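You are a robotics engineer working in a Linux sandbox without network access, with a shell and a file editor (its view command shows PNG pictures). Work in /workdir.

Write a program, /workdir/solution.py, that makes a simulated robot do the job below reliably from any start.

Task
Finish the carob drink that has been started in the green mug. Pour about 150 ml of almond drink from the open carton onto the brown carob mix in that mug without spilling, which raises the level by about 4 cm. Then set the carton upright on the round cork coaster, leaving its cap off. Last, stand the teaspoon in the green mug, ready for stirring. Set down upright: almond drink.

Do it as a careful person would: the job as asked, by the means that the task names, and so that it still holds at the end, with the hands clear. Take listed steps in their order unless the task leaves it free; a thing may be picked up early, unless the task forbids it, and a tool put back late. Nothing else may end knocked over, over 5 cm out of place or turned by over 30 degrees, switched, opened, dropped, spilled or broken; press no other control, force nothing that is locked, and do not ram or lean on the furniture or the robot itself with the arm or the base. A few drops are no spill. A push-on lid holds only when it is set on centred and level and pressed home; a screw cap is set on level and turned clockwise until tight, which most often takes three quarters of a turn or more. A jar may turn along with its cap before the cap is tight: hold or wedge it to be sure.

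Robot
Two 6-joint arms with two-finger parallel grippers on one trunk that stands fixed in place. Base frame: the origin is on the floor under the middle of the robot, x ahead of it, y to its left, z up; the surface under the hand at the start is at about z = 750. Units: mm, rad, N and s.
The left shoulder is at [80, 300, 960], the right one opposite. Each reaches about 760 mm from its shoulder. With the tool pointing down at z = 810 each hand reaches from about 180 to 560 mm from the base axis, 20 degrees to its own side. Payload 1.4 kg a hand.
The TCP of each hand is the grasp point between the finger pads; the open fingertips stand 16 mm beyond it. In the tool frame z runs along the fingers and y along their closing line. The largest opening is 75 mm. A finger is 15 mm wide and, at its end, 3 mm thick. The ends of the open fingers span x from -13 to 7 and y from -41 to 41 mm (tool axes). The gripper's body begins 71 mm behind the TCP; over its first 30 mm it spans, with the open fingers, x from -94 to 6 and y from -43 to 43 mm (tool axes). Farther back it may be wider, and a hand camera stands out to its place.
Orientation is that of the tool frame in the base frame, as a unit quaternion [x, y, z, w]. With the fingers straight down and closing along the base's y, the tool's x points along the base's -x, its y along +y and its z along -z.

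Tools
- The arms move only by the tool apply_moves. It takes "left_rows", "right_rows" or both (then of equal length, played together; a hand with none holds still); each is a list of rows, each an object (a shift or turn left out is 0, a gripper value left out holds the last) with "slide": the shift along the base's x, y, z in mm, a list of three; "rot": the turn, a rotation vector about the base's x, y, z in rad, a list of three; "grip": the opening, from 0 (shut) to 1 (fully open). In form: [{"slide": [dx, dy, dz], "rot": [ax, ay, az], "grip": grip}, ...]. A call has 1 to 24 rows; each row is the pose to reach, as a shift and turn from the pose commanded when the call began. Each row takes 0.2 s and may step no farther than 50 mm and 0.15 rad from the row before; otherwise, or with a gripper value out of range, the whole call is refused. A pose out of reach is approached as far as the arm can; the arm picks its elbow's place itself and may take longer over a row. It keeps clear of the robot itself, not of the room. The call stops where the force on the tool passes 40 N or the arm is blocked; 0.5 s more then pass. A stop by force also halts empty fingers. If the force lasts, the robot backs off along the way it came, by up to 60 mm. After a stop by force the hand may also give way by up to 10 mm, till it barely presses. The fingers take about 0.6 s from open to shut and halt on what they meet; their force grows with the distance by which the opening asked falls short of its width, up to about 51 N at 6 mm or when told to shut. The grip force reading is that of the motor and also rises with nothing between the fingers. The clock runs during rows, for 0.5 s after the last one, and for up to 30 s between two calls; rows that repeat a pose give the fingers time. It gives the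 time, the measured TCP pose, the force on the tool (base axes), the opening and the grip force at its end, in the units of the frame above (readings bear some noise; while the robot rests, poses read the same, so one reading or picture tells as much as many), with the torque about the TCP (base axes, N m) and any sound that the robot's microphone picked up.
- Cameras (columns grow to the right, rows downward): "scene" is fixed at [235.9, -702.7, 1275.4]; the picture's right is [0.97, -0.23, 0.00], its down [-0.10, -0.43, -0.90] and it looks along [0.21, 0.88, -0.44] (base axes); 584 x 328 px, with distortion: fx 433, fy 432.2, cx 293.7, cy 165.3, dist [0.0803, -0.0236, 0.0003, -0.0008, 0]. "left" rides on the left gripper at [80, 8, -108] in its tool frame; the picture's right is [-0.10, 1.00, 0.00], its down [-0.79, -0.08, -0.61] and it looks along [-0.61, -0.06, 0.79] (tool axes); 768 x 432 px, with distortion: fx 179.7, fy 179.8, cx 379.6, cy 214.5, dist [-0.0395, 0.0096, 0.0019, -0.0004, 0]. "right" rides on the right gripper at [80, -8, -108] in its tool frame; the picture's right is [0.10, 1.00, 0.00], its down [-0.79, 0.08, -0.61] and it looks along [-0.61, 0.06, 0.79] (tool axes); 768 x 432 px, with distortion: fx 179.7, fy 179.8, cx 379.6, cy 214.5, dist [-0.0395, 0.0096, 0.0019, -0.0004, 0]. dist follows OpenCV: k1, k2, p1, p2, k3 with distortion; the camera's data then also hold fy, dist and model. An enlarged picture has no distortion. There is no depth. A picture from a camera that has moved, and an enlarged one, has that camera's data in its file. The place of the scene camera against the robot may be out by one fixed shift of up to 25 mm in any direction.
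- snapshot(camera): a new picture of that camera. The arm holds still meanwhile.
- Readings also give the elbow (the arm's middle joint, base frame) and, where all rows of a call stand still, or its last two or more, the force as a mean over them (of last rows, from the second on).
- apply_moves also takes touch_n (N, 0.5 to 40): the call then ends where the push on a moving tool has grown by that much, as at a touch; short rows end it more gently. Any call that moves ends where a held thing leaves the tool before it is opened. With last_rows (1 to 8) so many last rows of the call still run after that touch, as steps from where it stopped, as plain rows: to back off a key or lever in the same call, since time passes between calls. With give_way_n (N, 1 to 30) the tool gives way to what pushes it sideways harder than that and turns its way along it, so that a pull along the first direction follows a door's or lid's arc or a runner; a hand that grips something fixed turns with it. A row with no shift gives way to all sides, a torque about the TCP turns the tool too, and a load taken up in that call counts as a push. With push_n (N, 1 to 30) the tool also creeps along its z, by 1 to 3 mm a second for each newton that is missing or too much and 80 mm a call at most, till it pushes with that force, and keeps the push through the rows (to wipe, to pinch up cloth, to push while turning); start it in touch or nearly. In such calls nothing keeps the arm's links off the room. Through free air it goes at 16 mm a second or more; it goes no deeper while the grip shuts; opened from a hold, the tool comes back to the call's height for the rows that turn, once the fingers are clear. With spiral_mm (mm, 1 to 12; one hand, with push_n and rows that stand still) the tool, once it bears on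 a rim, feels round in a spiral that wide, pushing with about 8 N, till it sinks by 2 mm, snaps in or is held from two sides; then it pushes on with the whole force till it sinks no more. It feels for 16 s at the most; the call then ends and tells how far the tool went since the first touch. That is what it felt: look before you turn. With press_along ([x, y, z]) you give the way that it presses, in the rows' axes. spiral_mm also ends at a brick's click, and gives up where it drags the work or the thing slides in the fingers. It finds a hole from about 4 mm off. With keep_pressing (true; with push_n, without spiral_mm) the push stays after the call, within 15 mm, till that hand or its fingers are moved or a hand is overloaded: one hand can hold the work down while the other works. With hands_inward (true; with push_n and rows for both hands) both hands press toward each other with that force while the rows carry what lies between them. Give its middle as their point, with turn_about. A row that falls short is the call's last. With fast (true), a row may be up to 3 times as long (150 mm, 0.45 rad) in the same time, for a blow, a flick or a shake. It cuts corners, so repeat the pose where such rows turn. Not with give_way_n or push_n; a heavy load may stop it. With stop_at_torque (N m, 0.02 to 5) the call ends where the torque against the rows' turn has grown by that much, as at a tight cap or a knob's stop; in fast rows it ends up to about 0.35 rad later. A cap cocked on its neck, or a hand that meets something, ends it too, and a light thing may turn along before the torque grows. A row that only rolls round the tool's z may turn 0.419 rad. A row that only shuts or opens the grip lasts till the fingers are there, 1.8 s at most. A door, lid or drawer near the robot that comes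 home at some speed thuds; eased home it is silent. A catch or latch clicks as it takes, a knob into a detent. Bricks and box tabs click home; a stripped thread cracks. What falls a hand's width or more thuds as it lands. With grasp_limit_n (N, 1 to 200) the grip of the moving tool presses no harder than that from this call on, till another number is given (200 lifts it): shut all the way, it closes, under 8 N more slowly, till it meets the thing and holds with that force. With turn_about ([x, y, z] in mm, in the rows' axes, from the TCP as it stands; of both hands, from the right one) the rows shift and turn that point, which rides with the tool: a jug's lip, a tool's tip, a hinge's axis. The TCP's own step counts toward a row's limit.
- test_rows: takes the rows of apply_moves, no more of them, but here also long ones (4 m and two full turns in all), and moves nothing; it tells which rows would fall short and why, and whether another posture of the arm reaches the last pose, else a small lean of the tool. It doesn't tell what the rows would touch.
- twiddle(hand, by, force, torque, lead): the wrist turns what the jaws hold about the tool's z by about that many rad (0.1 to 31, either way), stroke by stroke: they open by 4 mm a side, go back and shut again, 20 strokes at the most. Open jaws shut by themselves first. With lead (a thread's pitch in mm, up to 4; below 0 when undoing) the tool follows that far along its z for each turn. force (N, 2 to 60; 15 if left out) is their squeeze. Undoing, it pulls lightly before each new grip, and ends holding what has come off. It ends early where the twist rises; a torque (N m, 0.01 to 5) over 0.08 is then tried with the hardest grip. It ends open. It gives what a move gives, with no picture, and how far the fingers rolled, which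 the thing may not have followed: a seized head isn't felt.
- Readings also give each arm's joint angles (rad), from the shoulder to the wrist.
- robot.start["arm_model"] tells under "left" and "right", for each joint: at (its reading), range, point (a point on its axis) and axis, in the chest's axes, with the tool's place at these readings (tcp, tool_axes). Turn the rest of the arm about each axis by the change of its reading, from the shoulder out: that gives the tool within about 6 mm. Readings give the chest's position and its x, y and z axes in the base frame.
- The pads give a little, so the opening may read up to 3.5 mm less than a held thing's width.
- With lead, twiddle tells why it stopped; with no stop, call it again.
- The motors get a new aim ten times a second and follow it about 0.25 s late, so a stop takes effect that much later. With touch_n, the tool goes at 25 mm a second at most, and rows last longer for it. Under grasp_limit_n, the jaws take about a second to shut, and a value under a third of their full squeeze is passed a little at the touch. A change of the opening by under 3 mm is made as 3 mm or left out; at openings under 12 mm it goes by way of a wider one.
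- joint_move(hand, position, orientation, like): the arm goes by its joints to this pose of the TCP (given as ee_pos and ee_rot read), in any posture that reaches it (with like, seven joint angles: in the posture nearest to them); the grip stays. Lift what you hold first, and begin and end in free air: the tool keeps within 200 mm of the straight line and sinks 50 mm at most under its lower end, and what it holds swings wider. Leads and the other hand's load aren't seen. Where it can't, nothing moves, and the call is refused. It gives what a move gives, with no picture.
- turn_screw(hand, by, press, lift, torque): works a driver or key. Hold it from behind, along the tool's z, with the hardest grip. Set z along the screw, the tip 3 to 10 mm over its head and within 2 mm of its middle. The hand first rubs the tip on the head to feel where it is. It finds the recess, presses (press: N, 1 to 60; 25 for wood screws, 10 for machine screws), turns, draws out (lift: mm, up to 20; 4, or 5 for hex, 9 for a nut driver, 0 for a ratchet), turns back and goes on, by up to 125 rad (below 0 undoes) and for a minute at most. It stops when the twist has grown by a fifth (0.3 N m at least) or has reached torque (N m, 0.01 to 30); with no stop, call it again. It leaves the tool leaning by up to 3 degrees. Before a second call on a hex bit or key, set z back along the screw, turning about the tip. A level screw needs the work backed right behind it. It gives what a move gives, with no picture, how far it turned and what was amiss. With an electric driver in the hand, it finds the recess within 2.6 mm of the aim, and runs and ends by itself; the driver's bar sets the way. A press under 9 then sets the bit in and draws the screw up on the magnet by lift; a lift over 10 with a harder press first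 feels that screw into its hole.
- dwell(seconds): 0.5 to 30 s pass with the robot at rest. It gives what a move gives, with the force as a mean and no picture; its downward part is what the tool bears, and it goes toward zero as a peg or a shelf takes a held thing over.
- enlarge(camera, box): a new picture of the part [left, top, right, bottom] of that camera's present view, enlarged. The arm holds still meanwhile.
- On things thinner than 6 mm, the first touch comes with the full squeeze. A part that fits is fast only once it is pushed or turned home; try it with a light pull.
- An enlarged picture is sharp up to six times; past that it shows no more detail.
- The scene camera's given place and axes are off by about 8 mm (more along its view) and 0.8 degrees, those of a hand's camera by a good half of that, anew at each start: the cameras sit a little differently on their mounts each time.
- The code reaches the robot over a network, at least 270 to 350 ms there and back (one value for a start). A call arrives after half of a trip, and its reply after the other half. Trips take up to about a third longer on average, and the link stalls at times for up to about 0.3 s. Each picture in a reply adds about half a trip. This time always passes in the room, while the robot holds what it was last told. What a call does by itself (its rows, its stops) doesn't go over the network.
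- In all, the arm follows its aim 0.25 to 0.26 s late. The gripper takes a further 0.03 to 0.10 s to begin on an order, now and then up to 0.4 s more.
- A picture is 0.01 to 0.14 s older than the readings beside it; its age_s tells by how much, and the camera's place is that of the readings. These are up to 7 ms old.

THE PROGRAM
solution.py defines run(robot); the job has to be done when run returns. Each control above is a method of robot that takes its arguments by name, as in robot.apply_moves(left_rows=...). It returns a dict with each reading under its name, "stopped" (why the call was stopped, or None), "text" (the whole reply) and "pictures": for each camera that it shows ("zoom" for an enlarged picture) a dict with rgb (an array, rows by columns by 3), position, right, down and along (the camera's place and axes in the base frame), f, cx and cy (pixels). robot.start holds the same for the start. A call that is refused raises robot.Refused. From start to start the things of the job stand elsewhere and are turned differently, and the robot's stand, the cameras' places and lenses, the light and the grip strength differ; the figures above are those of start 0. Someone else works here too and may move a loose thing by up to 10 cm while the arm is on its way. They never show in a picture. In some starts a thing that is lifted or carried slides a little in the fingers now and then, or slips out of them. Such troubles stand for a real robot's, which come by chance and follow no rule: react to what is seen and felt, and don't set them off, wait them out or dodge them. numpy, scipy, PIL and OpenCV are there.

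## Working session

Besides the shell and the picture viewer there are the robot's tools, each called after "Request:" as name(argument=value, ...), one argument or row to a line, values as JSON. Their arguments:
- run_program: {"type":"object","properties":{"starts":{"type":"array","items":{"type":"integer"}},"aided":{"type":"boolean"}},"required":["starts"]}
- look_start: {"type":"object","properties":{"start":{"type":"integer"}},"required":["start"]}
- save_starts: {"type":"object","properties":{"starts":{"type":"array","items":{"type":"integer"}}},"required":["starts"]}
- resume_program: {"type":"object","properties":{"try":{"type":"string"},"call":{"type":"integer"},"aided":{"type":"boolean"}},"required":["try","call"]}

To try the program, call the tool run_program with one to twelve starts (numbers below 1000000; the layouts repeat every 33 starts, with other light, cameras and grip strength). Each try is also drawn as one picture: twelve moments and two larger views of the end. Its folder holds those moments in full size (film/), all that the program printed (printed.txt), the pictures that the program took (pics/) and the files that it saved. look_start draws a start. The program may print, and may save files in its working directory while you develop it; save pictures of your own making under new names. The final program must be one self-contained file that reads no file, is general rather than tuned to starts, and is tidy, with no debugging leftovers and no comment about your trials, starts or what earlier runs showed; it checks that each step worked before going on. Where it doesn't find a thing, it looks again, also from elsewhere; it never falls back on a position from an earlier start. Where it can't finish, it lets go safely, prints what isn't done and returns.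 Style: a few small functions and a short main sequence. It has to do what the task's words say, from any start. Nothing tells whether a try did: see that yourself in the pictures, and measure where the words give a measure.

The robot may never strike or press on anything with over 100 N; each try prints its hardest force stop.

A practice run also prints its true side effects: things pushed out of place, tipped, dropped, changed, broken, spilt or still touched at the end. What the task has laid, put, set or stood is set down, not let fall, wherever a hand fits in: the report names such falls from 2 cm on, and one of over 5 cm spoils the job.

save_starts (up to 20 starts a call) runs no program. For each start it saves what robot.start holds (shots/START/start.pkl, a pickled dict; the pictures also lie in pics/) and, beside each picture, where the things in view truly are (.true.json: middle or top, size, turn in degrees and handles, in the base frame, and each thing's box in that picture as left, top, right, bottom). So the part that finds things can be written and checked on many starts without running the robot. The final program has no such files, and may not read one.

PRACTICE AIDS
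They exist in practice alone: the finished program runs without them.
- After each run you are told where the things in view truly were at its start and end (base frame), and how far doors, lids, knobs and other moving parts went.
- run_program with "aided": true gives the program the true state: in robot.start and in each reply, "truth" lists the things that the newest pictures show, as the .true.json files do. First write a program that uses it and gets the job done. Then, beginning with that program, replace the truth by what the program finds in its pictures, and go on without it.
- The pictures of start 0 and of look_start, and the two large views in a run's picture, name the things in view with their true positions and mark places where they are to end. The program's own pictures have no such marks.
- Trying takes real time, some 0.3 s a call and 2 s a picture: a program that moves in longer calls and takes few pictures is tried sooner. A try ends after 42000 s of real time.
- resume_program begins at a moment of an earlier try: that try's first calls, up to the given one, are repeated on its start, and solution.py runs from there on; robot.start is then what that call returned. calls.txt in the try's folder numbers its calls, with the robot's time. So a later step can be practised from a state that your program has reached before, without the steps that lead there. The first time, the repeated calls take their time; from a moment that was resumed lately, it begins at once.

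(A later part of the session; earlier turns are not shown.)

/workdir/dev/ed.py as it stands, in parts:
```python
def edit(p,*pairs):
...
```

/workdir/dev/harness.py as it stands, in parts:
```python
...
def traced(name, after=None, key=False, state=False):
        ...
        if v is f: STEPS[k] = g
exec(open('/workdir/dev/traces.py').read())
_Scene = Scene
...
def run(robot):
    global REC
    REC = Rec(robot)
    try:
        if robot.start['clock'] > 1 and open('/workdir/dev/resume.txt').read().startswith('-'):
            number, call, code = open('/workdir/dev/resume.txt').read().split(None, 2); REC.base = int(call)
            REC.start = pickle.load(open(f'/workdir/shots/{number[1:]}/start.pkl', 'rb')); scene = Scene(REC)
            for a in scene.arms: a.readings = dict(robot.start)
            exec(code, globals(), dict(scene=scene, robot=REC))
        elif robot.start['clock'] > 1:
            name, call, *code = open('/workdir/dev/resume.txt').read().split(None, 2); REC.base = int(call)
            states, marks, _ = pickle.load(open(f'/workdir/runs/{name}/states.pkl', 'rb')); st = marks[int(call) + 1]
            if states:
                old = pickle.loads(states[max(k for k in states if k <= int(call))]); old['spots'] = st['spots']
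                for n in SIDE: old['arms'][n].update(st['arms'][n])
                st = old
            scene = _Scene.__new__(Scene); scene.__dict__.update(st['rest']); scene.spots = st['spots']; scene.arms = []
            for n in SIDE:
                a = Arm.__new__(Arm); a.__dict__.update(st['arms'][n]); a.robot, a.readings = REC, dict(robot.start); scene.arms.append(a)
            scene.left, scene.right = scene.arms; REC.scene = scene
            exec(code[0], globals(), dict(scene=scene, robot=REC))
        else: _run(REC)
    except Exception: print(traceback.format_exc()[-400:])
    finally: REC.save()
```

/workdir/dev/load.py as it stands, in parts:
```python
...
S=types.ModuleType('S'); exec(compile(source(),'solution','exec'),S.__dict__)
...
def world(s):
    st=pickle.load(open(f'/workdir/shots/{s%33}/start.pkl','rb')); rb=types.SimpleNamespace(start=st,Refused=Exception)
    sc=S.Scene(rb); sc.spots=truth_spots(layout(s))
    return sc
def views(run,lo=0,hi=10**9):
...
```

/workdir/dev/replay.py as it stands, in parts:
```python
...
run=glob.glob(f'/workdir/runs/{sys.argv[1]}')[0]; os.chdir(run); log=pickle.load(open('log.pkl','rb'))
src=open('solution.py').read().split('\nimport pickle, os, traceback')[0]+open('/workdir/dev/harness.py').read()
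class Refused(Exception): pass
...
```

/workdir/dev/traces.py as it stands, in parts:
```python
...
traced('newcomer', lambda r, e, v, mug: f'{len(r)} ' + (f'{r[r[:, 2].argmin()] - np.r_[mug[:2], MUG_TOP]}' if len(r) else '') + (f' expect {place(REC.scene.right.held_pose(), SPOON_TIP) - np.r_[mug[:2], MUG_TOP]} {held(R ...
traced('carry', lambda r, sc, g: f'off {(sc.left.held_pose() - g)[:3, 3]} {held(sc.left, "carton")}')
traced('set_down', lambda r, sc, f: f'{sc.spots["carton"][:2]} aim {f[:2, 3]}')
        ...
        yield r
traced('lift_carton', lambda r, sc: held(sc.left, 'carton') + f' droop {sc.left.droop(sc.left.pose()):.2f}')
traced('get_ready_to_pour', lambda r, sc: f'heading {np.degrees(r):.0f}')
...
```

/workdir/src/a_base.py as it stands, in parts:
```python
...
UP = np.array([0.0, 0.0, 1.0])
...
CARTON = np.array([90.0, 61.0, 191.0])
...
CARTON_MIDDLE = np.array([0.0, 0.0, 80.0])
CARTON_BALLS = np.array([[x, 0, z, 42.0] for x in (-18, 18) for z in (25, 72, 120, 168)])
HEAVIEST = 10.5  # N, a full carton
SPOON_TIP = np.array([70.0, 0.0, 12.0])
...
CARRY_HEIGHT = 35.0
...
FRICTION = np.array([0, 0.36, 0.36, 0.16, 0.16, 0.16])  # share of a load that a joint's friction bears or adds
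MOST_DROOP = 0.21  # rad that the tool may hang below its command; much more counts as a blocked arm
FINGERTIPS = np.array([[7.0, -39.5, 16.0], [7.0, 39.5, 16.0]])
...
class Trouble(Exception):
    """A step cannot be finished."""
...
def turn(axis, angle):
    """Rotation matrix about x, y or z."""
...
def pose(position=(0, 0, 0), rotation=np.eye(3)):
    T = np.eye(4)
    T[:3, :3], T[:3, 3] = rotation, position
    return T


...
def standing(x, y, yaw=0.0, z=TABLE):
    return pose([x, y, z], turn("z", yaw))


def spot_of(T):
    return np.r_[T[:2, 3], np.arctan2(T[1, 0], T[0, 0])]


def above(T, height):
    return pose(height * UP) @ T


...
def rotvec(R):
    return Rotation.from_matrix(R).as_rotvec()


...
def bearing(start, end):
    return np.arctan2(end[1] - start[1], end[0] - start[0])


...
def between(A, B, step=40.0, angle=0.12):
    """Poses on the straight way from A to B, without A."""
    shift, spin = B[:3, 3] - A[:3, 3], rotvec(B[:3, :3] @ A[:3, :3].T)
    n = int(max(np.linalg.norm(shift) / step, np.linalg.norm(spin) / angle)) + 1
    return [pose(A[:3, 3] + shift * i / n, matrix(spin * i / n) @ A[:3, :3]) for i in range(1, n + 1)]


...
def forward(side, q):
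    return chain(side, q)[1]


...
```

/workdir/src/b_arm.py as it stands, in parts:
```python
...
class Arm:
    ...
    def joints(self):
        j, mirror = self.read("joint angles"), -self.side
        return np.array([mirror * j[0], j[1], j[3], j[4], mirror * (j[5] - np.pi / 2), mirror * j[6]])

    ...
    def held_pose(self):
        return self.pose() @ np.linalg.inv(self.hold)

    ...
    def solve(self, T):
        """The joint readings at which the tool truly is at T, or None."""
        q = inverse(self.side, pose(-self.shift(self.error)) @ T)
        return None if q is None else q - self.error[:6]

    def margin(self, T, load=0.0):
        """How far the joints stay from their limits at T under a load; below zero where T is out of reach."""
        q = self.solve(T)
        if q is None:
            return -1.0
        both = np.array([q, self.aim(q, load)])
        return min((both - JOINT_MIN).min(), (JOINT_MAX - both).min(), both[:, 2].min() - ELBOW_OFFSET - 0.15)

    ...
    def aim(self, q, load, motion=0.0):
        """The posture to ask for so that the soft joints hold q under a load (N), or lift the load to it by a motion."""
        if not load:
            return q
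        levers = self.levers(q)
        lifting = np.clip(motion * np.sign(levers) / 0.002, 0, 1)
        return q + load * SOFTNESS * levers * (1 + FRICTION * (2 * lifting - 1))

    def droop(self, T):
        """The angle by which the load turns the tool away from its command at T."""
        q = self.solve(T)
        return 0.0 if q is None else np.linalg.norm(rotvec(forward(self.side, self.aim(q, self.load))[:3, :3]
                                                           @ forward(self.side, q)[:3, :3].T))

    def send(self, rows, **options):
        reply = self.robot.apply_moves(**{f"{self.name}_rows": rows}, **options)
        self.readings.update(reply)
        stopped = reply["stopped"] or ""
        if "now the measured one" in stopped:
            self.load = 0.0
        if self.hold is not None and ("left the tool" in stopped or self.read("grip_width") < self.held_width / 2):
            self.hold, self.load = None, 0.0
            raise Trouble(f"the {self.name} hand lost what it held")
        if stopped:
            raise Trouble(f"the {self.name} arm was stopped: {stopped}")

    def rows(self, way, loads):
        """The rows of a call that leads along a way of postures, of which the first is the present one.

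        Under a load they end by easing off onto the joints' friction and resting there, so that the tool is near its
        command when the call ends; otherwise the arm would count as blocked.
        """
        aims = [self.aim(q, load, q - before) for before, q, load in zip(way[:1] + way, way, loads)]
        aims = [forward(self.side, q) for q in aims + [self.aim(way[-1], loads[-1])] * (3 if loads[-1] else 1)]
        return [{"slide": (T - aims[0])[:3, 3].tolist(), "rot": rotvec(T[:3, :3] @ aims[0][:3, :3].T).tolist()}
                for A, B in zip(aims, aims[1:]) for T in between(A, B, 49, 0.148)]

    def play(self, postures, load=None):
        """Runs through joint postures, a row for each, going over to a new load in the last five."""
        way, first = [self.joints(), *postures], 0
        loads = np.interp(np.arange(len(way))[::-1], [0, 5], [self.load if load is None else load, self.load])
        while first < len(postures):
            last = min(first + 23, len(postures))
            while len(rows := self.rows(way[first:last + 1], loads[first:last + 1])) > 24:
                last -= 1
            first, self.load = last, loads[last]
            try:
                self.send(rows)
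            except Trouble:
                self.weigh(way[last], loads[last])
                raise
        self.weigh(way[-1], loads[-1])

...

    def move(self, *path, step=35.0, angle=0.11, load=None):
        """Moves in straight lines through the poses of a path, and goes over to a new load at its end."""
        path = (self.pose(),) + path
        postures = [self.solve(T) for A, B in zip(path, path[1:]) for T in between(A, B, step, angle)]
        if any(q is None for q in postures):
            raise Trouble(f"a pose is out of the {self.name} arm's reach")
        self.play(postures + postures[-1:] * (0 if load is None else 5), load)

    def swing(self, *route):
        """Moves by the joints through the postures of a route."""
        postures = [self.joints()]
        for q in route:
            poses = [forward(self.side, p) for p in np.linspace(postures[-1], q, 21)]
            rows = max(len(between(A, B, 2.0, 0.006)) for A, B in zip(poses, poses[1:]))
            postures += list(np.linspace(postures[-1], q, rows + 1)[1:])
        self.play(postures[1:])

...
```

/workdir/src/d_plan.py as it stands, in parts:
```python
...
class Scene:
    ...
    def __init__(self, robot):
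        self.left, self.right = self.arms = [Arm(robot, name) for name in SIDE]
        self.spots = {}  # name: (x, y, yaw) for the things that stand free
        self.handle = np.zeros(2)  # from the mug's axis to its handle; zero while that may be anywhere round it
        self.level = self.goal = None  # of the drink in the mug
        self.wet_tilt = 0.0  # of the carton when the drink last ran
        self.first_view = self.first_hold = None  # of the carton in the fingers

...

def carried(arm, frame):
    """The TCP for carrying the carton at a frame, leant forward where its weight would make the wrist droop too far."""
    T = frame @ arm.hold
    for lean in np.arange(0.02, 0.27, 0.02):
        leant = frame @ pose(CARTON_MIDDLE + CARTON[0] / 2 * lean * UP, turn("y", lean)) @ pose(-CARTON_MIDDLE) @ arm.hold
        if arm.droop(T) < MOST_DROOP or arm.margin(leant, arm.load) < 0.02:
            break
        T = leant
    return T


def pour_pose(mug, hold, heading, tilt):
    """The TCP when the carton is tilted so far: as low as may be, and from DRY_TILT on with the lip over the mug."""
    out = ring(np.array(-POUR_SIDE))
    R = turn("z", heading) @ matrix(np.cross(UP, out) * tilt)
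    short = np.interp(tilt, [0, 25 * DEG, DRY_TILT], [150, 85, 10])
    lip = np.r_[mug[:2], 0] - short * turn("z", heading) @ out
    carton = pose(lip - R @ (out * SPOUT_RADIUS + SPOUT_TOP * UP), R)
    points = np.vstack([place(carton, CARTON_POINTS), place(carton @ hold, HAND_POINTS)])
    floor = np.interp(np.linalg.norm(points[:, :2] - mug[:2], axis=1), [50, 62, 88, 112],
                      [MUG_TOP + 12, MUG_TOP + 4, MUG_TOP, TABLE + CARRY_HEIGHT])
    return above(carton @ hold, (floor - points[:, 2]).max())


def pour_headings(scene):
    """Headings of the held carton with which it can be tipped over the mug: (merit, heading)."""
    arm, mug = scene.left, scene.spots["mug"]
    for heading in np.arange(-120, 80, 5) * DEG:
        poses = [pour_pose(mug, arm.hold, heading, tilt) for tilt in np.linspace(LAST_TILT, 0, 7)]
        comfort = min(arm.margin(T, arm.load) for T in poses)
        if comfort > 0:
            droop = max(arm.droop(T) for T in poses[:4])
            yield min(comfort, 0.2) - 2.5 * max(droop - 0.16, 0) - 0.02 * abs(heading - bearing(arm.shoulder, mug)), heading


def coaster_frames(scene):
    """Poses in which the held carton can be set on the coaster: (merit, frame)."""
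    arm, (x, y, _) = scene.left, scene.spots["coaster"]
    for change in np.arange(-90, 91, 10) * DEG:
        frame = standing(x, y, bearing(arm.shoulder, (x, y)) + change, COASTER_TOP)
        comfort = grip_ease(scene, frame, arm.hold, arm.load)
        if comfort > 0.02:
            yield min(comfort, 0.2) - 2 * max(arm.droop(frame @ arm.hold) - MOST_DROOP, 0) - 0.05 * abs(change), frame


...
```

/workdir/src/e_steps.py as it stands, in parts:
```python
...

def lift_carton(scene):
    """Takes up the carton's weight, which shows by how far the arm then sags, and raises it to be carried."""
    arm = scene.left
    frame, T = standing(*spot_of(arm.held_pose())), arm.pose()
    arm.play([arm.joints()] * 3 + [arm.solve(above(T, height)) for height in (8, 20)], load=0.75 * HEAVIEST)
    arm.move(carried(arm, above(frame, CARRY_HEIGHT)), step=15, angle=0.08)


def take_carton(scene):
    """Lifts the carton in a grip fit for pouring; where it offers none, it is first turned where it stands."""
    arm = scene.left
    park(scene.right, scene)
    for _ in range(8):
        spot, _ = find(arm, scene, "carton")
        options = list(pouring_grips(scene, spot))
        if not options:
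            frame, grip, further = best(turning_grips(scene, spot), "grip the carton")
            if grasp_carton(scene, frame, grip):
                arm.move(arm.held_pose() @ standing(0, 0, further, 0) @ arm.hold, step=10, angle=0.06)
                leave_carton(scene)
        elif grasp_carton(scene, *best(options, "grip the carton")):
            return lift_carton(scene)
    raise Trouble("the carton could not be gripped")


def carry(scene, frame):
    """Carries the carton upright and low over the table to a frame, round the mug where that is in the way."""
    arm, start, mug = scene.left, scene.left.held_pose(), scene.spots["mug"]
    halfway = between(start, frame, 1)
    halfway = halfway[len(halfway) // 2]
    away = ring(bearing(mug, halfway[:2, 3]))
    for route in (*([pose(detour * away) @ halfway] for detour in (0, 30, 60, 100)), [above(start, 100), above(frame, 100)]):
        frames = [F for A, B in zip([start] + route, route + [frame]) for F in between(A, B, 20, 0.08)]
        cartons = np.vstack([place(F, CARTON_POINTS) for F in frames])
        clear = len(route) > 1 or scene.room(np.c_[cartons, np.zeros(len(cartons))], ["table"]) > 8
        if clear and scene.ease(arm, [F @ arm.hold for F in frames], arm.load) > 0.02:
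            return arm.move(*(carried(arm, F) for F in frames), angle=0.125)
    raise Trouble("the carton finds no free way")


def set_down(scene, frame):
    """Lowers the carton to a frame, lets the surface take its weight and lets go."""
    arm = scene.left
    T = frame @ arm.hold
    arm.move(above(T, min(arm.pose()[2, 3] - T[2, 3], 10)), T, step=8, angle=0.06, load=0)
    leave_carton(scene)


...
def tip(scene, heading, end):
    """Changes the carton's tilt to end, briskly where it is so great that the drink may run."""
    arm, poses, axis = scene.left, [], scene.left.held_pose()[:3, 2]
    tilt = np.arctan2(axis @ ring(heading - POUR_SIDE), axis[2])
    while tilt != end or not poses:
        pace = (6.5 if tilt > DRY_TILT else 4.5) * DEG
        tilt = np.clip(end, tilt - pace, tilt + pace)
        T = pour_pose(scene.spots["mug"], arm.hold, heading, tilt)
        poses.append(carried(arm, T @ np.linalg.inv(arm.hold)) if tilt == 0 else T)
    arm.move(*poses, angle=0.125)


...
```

```bash
cd /workdir/dev; python3 - <<'E'
from ed import edit
edit('src/a_base.py',
'MOST_DROOP = 0.21  # rad that the tool may hang below its command; much more counts as a blocked arm',
'MOST_DROOP = 0.23  # rad that the tool may hang below its command; half as much again counts as a blocked arm',
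'HEAVIEST = 10.5  # N, a full carton','USUAL_WEIGHT, HEAVIEST = 8.7, 10.5  # N of the carton')
edit('src/b_arm.py',
('    def droop(self','    def send('),
'''    def droop(self, T, load):
        """The angle by which the tool hangs away from its command when it bears a load at T."""
        q = self.solve(T)
        return 0.0 if q is None else np.linalg.norm(rotvec(forward(self.side, self.aim(q, load))[:3, :3] @ T[:3, :3].T))

''',
('    def rows(self','        return [{"slide"'),
'''    def rows(self, way, loads):
        """The rows of a call that leads along a way of postures, of which the first is the present one.

        Under a load they wait for the arm and then ease off onto the joints' friction, which leaves the least droop.
        """
        aims = [self.aim(q, load, q - before) for before, q, load in zip(way[:1] + way, way, loads)]
        rest = self.aim(way[-1], loads[-1])
        aims = [forward(self.side, q) for q in aims + ([aims[-1], rest, rest] if loads[-1] else [rest])]
''',
('    def play(self','        while first'),
'''    def play(self, postures, loads=()):
        """Runs through joint postures, a row for each; the last ones may have new loads."""
        way, first = [self.joints(), *postures], 0
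        loads = [self.load] * (len(way) - len(loads)) + list(loads)
''',
('    def move(self','    def swing('),
'''    def line(self, *path, step=35.0, angle=0.11):
        """The postures on straight lines through the poses of a path."""
        path = (self.pose(),) + path
        postures = [self.solve(T) for A, B in zip(path, path[1:]) for T in between(A, B, step, angle)]
        if any(q is None for q in postures):
            raise Trouble(f"a pose is out of the {self.name} arm's reach")
        return postures

    def move(self, *path, **pace):
        self.play(self.line(*path, **pace))

''')
edit('src/d_plan.py',
'''        self.wet_tilt =''','''        self.weight = USUAL_WEIGHT  # of the carton
        self.wet_tilt =''',
('def carried(arm','def pour_pose'),
'''def carried(arm, frame, load):
    """The TCP for carrying the carton at a frame, leant forward where its weight would make the wrist droop too far."""
    T = frame @ arm.hold
    for lean in np.arange(0.02, 0.29, 0.02):
        leant = frame @ pose(CARTON_MIDDLE + CARTON[0] / 2 * lean * UP, turn("y", lean)) @ pose(-CARTON_MIDDLE) @ arm.hold
        if arm.droop(T, load) < MOST_DROOP or arm.margin(leant, load) < 0.02:
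            break
        T = leant
    return T


''',
'''            droop = max(arm.droop(T) for T in poses[:4])
            yield min(comfort, 0.2) - 2.5 * max(droop - 0.16, 0) - 0.02 * abs(heading - bearing(arm.shoulder, mug)), heading
''','''            droop = max(arm.droop(T, arm.load) for T in poses[:4]) - 0.8 * MOST_DROOP
            yield min(comfort, 0.2) - 2.5 * max(droop, 0) - 0.02 * abs(heading - bearing(arm.shoulder, mug)), heading
''',
'''            yield min(comfort, 0.2) - 2 * max(arm.droop(frame @ arm.hold) - MOST_DROOP, 0) - 0.05 * abs(change), frame
''','''            droop = arm.droop(frame @ arm.hold, arm.load) - MOST_DROOP
            yield min(comfort, 0.2) - 2 * max(droop, 0) - 0.05 * abs(change), frame
''')
edit('src/e_steps.py',
('def lift_carton','def take_carton'),
'''def lift_carton(scene):
    """Raises the carton to be carried. It is first lifted too firmly and then let sag, which shows its weight."""
    arm = scene.left
    frame, firm, slack = standing(*spot_of(arm.held_pose())), 1.05 * scene.weight, 0.8 * scene.weight
    way = arm.line(carried(arm, above(frame, 22), scene.weight), step=5, angle=0.05)
    arm.play([arm.joints()] * 3 + way + way[-1:], [firm / 3, firm * 2 / 3] + [firm] * (1 + len(way)) + [slack])
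    arm.move(carried(arm, above(frame, CARRY_HEIGHT), arm.load), step=10, angle=0.06)
    scene.weight = max(arm.load, HEAVIEST / 2)


''',
'carried(arm, F) for','carried(arm, F, arm.load) for',
'''    arm.move(above(T, min(arm.pose()[2, 3] - T[2, 3], 10)), T, step=8, angle=0.06, load=0)
''','''    way = arm.line(above(T, min(arm.pose()[2, 3] - T[2, 3], 10)), T, step=8, angle=0.06)
    arm.play(way + way[-1:] * 5, np.linspace(arm.load, 0, 6))
''',
'carried(arm, T @ np.linalg.inv(arm.hold)) if','carried(arm, T @ np.linalg.inv(arm.hold), arm.load) if')
edit('dev/traces.py','sc.left.droop(sc.left.pose())','sc.left.droop(sc.left.pose(), sc.left.load)',
"traced('carry', lambda r, sc, g: f'off","traced('carry', lambda r, sc, g: f'droop {sc.left.droop(sc.left.pose(), sc.left.load):.2f} off")
edit('dev/harness.py',"scene.__dict__.update(st['rest']);","scene.__dict__.update({'weight': USUAL_WEIGHT, **st['rest']});")
E
grep -n "load=" ../src/*.py; python3 - <<'E'
from load import *
np.set_printoptions(precision=2,suppress=True,linewidth=200)
V,P=views('039',120,121); p=P[121]; sc=world(107); sc.left=p.arms['left']; sc.spots=p.spots; a=sc.left
for m,h in S.pour_headings(sc):
    poses=[S.pour_pose(sc.spots['mug'],a.hold,h,t) for t in np.radians([0,15,30,46,65,81,97])]
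    print(round(np.degrees(h)),round(m,2),np.array([a.droop(T,a.load) for T in poses]),round(min(a.margin(T,a.load) for T in poses),2))
E
```

```text
../src/b_arm.py:60:    def margin(self, T, load=0.0):
../src/d_plan.py:40:    def ease(self, arm, poses, load=0.0, ignore=(), fingers=True):
../src/d_plan.py:95:def grip_ease(scene, frame, grip, load=HEAVIEST):
-80 -0.16 [0.19 0.22 0.25 0.29 0.31 0.32 0.32] 0.21
-75 -0.15 [0.19 0.23 0.26 0.29 0.31 0.32 0.32] 0.24
-70 -0.13 [0.2  0.24 0.27 0.29 0.31 0.31 0.31] 0.27
-65 -0.12 [0.21 0.24 0.27 0.29 0.3  0.31 0.31] 0.3
-60 -0.1 [0.22 0.25 0.28 0.3  0.3  0.3  0.3 ] 0.33
-55 -0.09 [0.23 0.26 0.28 0.29 0.3  0.29 0.29] 0.36
-50 -0.08 [0.24 0.27 0.29 0.29 0.29 0.28 0.28] 0.4
-45 -0.07 [0.25 0.27 0.29 0.29 0.28 0.27 0.26] 0.44
-40 -0.05 [0.26 0.28 0.29 0.28 0.27 0.26 0.25] 0.48
-35 -0.03 [0.27 0.29 0.29 0.28 0.26 0.25 0.24] 0.54
-30 -0.01 [0.28 0.29 0.29 0.27 0.25 0.24 0.22] 0.57
-25 0.0 [0.29 0.29 0.29 0.26 0.24 0.22 0.21] 0.49
-20 0.03 [0.3  0.3  0.28 0.26 0.23 0.21 0.2 ] 0.38
-15 0.05 [0.3  0.29 0.28 0.25 0.22 0.2  0.19] 0.28
-10 0.06 [0.31 0.29 0.27 0.24 0.21 0.19 0.18] 0.19
-5 0.01 [0.31 0.29 0.26 0.23 0.2  0.18 0.17] 0.12
0 0.01 [0.31 0.28 0.25 0.22 0.19 0.17 0.16] 0.09
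5 0.03 [0.3  0.27 0.24 0.21 0.18 0.16 0.14] 0.1
```

```bash
cd /workdir; ls; ls runs | tail -20; wc -l src/*.py; cat dev/mk.sh; cat dev/resume.txt
```

```text
__pycache__
dev
pics
runs
shots
solution.py
src
start0
027_start67
028_start57
029_start57
030_start57
031_start50
031_start57
031_start62
031_start67
032_start67
033_start100
033_start107
033_start115
033_start123
033_start129
034_start107
036_start107
037_start107
038_start107
039_start107
040_start107
  198 src/a_base.py
  186 src/b_arm.py
  379 src/c_see.py
  253 src/d_plan.py
  439 src/e_steps.py
   63 src/f_main.py
 1518 total
#!/bin/bash
cd /workdir; cat src/[a-y]_*.py dev/harness.py > solution.py; python3 -m py_compile solution.py && echo built
036_start107 76 attempt(robot, scene, pour_drink, 3) and attempt(robot, scene, set_carton_on_coaster, 3)
```

```bash
cd /workdir; cat src/a_base.py src/b_arm.py
```

```text
"""Pours almond drink into the green mug, sets the carton on the coaster and stands the teaspoon in the mug.

Poses are 4x4 matrices in the base frame, lengths are in mm and angles in rad.
"""
import itertools
import time

import cv2
import numpy as np
from scipy.ndimage import map_coordinates
from scipy.optimize import least_squares
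from scipy.spatial.transform import Rotation

DEG = np.pi / 180
UP = np.array([0.0, 0.0, 1.0])

# Sizes of the things
TABLE = 750.0
MUG_TOP, MUG_OUTER, MUG_INNER = TABLE + 95, 39.0, 34.5
MUG_REACH = 79.0  # of the handle from the mug's axis
MUG_HANDLE = np.array([[58, 86], [66, 80], [72, 70], [74, 59], [71, 46], [63, 35]], float)  # radius and height along it
COASTER_TOP, COASTER_RADIUS = TABLE + 6, 50.0
CARTON = np.array([90.0, 61.0, 191.0])
SPOUT_TOP, SPOUT_RADIUS = 203.0, 11.0
CARTON_MIDDLE = np.array([0.0, 0.0, 80.0])
CARTON_BALLS = np.array([[x, 0, z, 42.0] for x in (-18, 18) for z in (25, 72, 120, 168)])
USUAL_WEIGHT, HEAVIEST = 8.7, 10.5  # N of the carton
SPOON_TIP = np.array([70.0, 0.0, 12.0])

# The job
RISE = 40.0  # of the level in the mug
SHORTFALL = 4.0  # of the level that is not worth topping up
FLOW = 0.42  # mm/s that the level rises under a stream 1 mm wide; it goes with the square of the width
LOOK_TIME, STEP_TIME, AFTERFLOW = 0.6, 1.4, 1.25  # s for a picture, for a change of tilt and until a stream has stopped
YIELD = 7.5 / DEG  # how far the level rises for a further tilt of the carton
CARTON_SQUEEZE = 24  # N
CARRY_HEIGHT = 35.0
POUR_PITCHES = np.array([18, 22, 26, 30]) * DEG
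POUR_SIDE = 72 * DEG  # the carton tips this far to the right of where the fingers point
DRY_TILT, LAST_TILT = 46 * DEG, 97 * DEG

# The arms
SIDE = {"left": 1, "right": -1}
UPPER_ARM, FOREARM, ELBOW_OFFSET, WRIST_LINK = 264.0, 252.2, 0.2402, 74.0
WRIST_TO_TCP = np.array([44.0, 0.0, 166.3])
JOINT_MIN = np.array([-2.5, -1.536, 0.035, -1.536, -1.536, -2.059])
JOINT_MAX = np.array([2.5, 2.059, 3.054, 1.536, 1.536, 2.059])
SOFTNESS = 1e-3 / np.array([80, 90, 65, 11, 10, 10])  # rad for each N mm
FRICTION = np.array([0, 0.36, 0.36, 0.16, 0.16, 0.16])  # share of a load that a joint's friction bears or adds
MOST_DROOP = 0.23  # rad that the tool may hang below its command; half as much again counts as a blocked arm
FINGERTIPS = np.array([[7.0, -39.5, 16.0], [7.0, 39.5, 16.0]])
OPENING, SPOON_OPENING = 75.0, 46.0
# Balls (x, y, z, radius) in the tool frame that cover wrist, camera and gripper; the last four are the fingers
HAND_BALLS = np.array([[-44, 0, -135, 35], [-44, 0, -100, 38], [30, 0, -108, 15], [55, 4, -108, 12], [80, 8, -108, 20]]
                      + [[x, y, z, r] for x, z, r in ((-72, -68, 28), (-44, -62, 28), (-14, -62, 28), (-20, -25, 20),
                                                      (-3, 5, 12)) for y in (-36, 36)], float)
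# Spread of what the readings leave out: joint offsets, shift of the arm, shift and turn of the camera on its mount
ERROR_SPREAD = np.r_[np.array([0.9, 0.9, 0.9, 3, 3, 3]) * DEG, [2.5] * 3, [3.0, 3.0, 5.0], [0.35 * DEG] * 3]
# Postures high above the table: out of the way, and looking at the work area with the wrist turned various ways
PARKED = {"left": [0.4, -0.08, 1.18, 1.4, 0, 0], "right": [-0.2, -0.08, 1.18, 1.4, 0, 0]}
LOOKOUTS = {"left": [[-0.15, -0.08, 1.18, 1.4, -0.2, 0.3], [0.7, -0.1, 0.95, 1.4, 1.1, -1.4],
                     [-0.28, -0.3, 1.3, 1.1, 0.24, -1.5], [-0.6, -0.19, 1.15, 1.3, -0.82, 0.96]],
            "right": [[0.41, 0.06, 1.07, 1.4, -0.2, 0.3], [0.93, -0.08, 0.95, 1.35, 0.76, -0.83],
                      [0.47, -0.15, 1.0, 1.3, -0.27, 1.6], [0.0, 0.1, 0.95, 1.2, -0.85, 1.5]]}


class Trouble(Exception):
    """A step cannot be finished."""


# ---------------------------------------------------------------- geometry

def turn(axis, angle):
    """Rotation matrix about x, y or z."""
    i = "xyz".index(axis)
    j, k = (i + 1) % 3, (i + 2) % 3
    R = np.eye(3)
    R[j, j] = R[k, k] = np.cos(angle)
    R[k, j] = np.sin(angle)
    R[j, k] = -R[k, j]
    return R


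def pose(position=(0, 0, 0), rotation=np.eye(3)):
    T = np.eye(4)
    T[:3, :3], T[:3, 3] = rotation, position
    return T


def place(T, points):
    """Points given in the frame T, in the frame that T is given in."""
    return np.asarray(points, float) @ T[:3, :3].T + T[:3, 3]


def standing(x, y, yaw=0.0, z=TABLE):
    return pose([x, y, z], turn("z", yaw))


def spot_of(T):
    return np.r_[T[:2, 3], np.arctan2(T[1, 0], T[0, 0])]


def above(T, height):
    return pose(height * UP) @ T


def pointing(heading, pitch, roll=0.0):
    """Tool orientation with the fingers along a heading and pitched down; at roll 0 the camera is underneath."""
    return turn("z", heading) @ turn("y", np.pi / 2 + pitch) @ turn("z", roll)


def rotvec(R):
    return Rotation.from_matrix(R).as_rotvec()


def matrix(vector):
    return Rotation.from_rotvec(vector).as_matrix()


def unit(vectors):
    return vectors / np.linalg.norm(vectors, axis=-1, keepdims=True)


def ring(angles):
    return np.stack([np.cos(angles), np.sin(angles), np.zeros_like(angles)], axis=-1)


def lattice(*axes):
    return np.array(list(itertools.product(*axes)), float)


def around(spot, reach, top=TABLE):
    """The corners of a box on the table round a spot."""
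    return lattice(spot[0] + np.array([-reach, reach]), spot[1] + np.array([-reach, reach]), [TABLE, top])


def bearing(start, end):
    return np.arctan2(end[1] - start[1], end[0] - start[0])


def apart(a, b):
    return np.hypot(a[0] - b[0], a[1] - b[1])


def wrap(angle, period=2 * np.pi):
    return (angle + period / 2) % period - period / 2


def between(A, B, step=40.0, angle=0.12):
    """Poses on the straight way from A to B, without A."""
    shift, spin = B[:3, 3] - A[:3, 3], rotvec(B[:3, :3] @ A[:3, :3].T)
    n = int(max(np.linalg.norm(shift) / step, np.linalg.norm(spin) / angle)) + 1
    return [pose(A[:3, 3] + shift * i / n, matrix(spin * i / n) @ A[:3, :3]) for i in range(1, n + 1)]


def chain(side, q):
    """Shoulder, elbow and the two wrist points at the joint angles q, and the TCP's pose."""
    yaw = turn("z", q[0])
    wrist = yaw @ turn("y", q[1] + q[2] + q[3])
    links = [[60, 300 * side, 960] + 20 * yaw[:, 0], UPPER_ARM * yaw @ turn("y", q[1])[:, 2],
             FOREARM * yaw @ turn("y", q[1] + q[2] - ELBOW_OFFSET)[:, 2], WRIST_LINK * wrist[:, 2]]
    points, R = np.cumsum(links, axis=0), wrist @ turn("x", q[4]) @ turn("z", q[5])
    return points, pose(points[3] + R @ WRIST_TO_TCP, R)


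def forward(side, q):
    return chain(side, q)[1]


def body(side, q):
    """Balls (x, y, z, radius) that cover the arm and its hand."""
    points, T = chain(side, q)
    links = np.vstack([np.linspace(A, B, 6) for A, B in zip(points, points[1:])])
    return np.vstack([np.c_[links, np.full(len(links), 45.0)], np.c_[place(T, HAND_BALLS[:, :3]), HAND_BALLS[:, 3]]])


def gap(balls, others):
    """The least distance between two sets of balls."""
    return (np.linalg.norm(balls[:, None, :3] - others[:, :3], axis=2) - balls[:, 3:] - others[:, 3]).min()


def inverse(side, T):
    """Joint angles for a TCP pose, or None if it is too far away."""
    x, y, z = T[:3, 3] - T[:3, :3] @ WRIST_TO_TCP - [60, 300 * side, 960]
    yaw = np.arctan2(y, x)
    M = turn("z", -yaw) @ T[:3, :3]
    pitch = np.arctan2(M[0, 2], M[2, 2]) % (2 * np.pi)
    out, up = np.hypot(x, y) - 20 - WRIST_LINK * np.sin(pitch), z - WRIST_LINK * np.cos(pitch)
    cosine = (out ** 2 + up ** 2 - UPPER_ARM ** 2 - FOREARM ** 2) / (2 * UPPER_ARM * FOREARM)
    if abs(cosine) > 1:
        return None
    bend = np.arccos(cosine)
    shoulder = np.arctan2(out, up) - np.arctan2(FOREARM * np.sin(bend), UPPER_ARM + FOREARM * cosine)
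    elbow = bend + ELBOW_OFFSET
    swing, roll = -np.arcsin(np.clip(M[1, 2], -1, 1)), np.arctan2(M[1, 0], M[1, 1])
    return np.array([yaw, shoulder, elbow, pitch - shoulder - elbow, swing, roll])


# ---------------------------------------------------------------- arms

class Arm:
    """One arm with its camera. It takes and gives true poses: the readings corrected by the errors in `error`."""

    def __init__(self, robot, name):
        self.robot, self.name, self.side = robot, name, SIDE[name]
        self.shoulder = np.array([60.0, 300.0 * self.side])
        self.readings = dict(robot.start)
        self.error = np.zeros(len(ERROR_SPREAD))
        self.home = self.joints()
        self.lens = robot.start["pictures"][name]
        self.mount = np.linalg.inv(self.read_pose()) @ picture_pose(self.lens)
        self.white = self.tips = None
        self.hold = None  # the TCP's pose in the frame of the thing that it holds
        self.taken_at, self.held_width = None, 0.0
        self.load, self.load_point = 0.0, np.zeros(3)

    def read(self, key):
        return np.array(self.readings[f"{self.name}_{key}"], float)

    def read_pose(self):
        return pose(self.read("ee_pos"), Rotation.from_quat(self.read("ee_rot")).as_matrix())

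    def joints(self):
        j, mirror = self.read("joint angles"), -self.side
        return np.array([mirror * j[0], j[1], j[3], j[4], mirror * (j[5] - np.pi / 2), mirror * j[6]])

    def shift(self, error):
        """Shift of the whole arm; the joint offsets are taken to leave the TCP in place at the home posture."""
        return error[6:9] + forward(self.side, self.home)[:3, 3] - forward(self.side, self.home + error[:6])[:3, 3]

    def pose(self, q=None, error=None):
        error = self.error if error is None else error
        return pose(self.shift(error)) @ forward(self.side, (self.joints() if q is None else q) + error[:6])

    def held_pose(self):
        return self.pose() @ np.linalg.inv(self.hold)

    def true_mount(self, error=None):
        error = self.error if error is None else error
        return self.mount @ pose(error[9:12], matrix(error[12:15]))

    def body(self, q=None):
        q = self.joints() if q is None else q
        return body(self.side, q + self.error[:6]) + np.r_[self.shift(self.error), 0]

    def bulk(self, q=None):
        """Balls that cover the arm together with the carton, if it holds that."""
        if self.hold is None or self.name != "left":
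            return self.body(q)
        carton = place(self.pose(q) @ np.linalg.inv(self.hold), CARTON_BALLS[:, :3])
        return np.vstack([self.body(q), np.c_[carton, CARTON_BALLS[:, 3]]])

    def solve(self, T):
        """The joint readings at which the tool truly is at T, or None."""
        q = inverse(self.side, pose(-self.shift(self.error)) @ T)
        return None if q is None else q - self.error[:6]

    def margin(self, T, load=0.0):
        """How far the joints stay from their limits at T under a load; below zero where T is out of reach."""
        q = self.solve(T)
        if q is None:
            return -1.0
        both = np.array([q, self.aim(q, load)])
        return min((both - JOINT_MIN).min(), (JOINT_MAX - both).min(), both[:, 2].min() - ELBOW_OFFSET - 0.15)

    def levers(self, q):
        """How fast each joint raises the load."""
        heights = [place(forward(self.side, q + nudge), self.load_point)[2] for nudge in np.eye(7, 6) * 1e-4]
        return (np.array(heights[:6]) - heights[6]) / 1e-4

    def aim(self, q, load, motion=0.0):
        """The posture to ask for so that the soft joints hold q under a load (N), or lift the load to it by a motion."""
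        if not load:
            return q
        levers = self.levers(q)
        lifting = np.clip(motion * np.sign(levers) / 0.002, 0, 1)
        return q + load * SOFTNESS * levers * (1 + FRICTION * (2 * lifting - 1))

    def droop(self, T, load):
        """The angle by which the tool hangs away from its command when it bears a load at T."""
        q = self.solve(T)
        return 0.0 if q is None else np.linalg.norm(rotvec(forward(self.side, self.aim(q, load))[:3, :3] @ T[:3, :3].T))

    def send(self, rows, **options):
        reply = self.robot.apply_moves(**{f"{self.name}_rows": rows}, **options)
        self.readings.update(reply)
        stopped = reply["stopped"] or ""
        if "now the measured one" in stopped:
            self.load = 0.0
        if self.hold is not None and ("left the tool" in stopped or self.read("grip_width") < self.held_width / 2):
            self.hold, self.load = None, 0.0
            raise Trouble(f"the {self.name} hand lost what it held")
        if stopped:
            raise Trouble(f"the {self.name} arm was stopped: {stopped}")

    def rows(self, way, loads):
        """The rows of a call that leads along a way of postures, of which the first is the present one.

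        Under a load they wait for the arm and then ease off onto the joints' friction, which leaves the least droop.
        """
        aims = [self.aim(q, load, q - before) for before, q, load in zip(way[:1] + way, way, loads)]
        rest = self.aim(way[-1], loads[-1])
        aims = [forward(self.side, q) for q in aims + ([aims[-1], rest, rest] if loads[-1] else [rest])]
        return [{"slide": (T - aims[0])[:3, 3].tolist(), "rot": rotvec(T[:3, :3] @ aims[0][:3, :3].T).tolist()}
                for A, B in zip(aims, aims[1:]) for T in between(A, B, 49, 0.148)]

    def play(self, postures, loads=()):
        """Runs through joint postures, a row for each; the last ones may have new loads."""
        way, first = [self.joints(), *postures], 0
        loads = [self.load] * (len(way) - len(loads)) + list(loads)
        while first < len(postures):
            last = min(first + 23, len(postures))
            while len(rows := self.rows(way[first:last + 1], loads[first:last + 1])) > 24:
                last -= 1
            first, self.load = last, loads[last]
            try:
                self.send(rows)
            except Trouble:
                self.weigh(way[last], loads[last])
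                raise
        self.weigh(way[-1], loads[-1])

    def weigh(self, q, expected):
        """Corrects an expected load by how far the arm has come to rest below the posture q."""
        if expected and self.hold is not None:
            levers = self.levers(q)
            extra = levers @ (q - self.joints()) / (levers @ (self.aim(q, 1.0) - q))
            self.load = np.clip(self.load + extra, 0.1, 1.3 * HEAVIEST)

    def line(self, *path, step=35.0, angle=0.11):
        """The postures on straight lines through the poses of a path."""
        path = (self.pose(),) + path
        postures = [self.solve(T) for A, B in zip(path, path[1:]) for T in between(A, B, step, angle)]
        if any(q is None for q in postures):
            raise Trouble(f"a pose is out of the {self.name} arm's reach")
        return postures

    def move(self, *path, **pace):
        self.play(self.line(*path, **pace))

    def swing(self, *route):
        """Moves by the joints through the postures of a route."""
        postures = [self.joints()]
        for q in route:
            poses = [forward(self.side, p) for p in np.linspace(postures[-1], q, 21)]
            rows = max(len(between(A, B, 2.0, 0.006)) for A, B in zip(poses, poses[1:]))
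            postures += list(np.linspace(postures[-1], q, rows + 1)[1:])
        self.play(postures[1:])

    def open(self, width=OPENING):
        self.hold, self.load = None, 0.0
        self.send([{"grip": width / OPENING}])

    def shut(self, frame, narrowest, widest, squeeze=200):
        """Shuts the fingers on a thing that rests at frame; tells by their opening whether they hold it."""
        self.send([{"grip": 0.0}], grasp_limit_n=squeeze)
        self.held_width = float(self.read("grip_width"))
        if not narrowest < self.held_width < widest:
            return False
        self.hold = square(np.linalg.inv(frame) @ self.pose())
        self.taken_at = standing(*spot_of(self.held_pose()), frame[2, 3])
        return True

    def look(self, points=None, box=None):
        """An enlarged picture of the part of the camera's view that holds these points, taken once the arm is still."""
        size = np.array(self.lens["rgb"].shape[1::-1])
        if box is None:
            pixels = project(self.pose() @ self.true_mount(), self.lens, points)
            low, high = np.clip(pixels.min(0) - 10, 0, size - 40), np.clip(pixels.max(0) + 10, 40, size)
            box = [*low, *high]
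        for _ in range(3):
            picture = self.robot.enlarge(camera=self.name, box=[int(edge) for edge in box])["pictures"]["zoom"]
            if np.linalg.norm(picture["position"] - (self.read_pose() @ self.mount)[:3, 3]) < 2.2:
                break
            self.readings.update(self.robot.dwell(seconds=0.5))
        return View(self, picture, box)


def square(hold):
    """A hold as the fingers leave it once shut: the thing's y axis lies along their closing line, through the TCP."""
    squaring, _ = Rotation.align_vectors([0, 1, 0], hold[:3, 1] * np.sign(hold[1, 1]))
    return pose(hold[:3, 3] * [1, 0, 1], squaring.as_matrix() @ hold[:3, :3])
```

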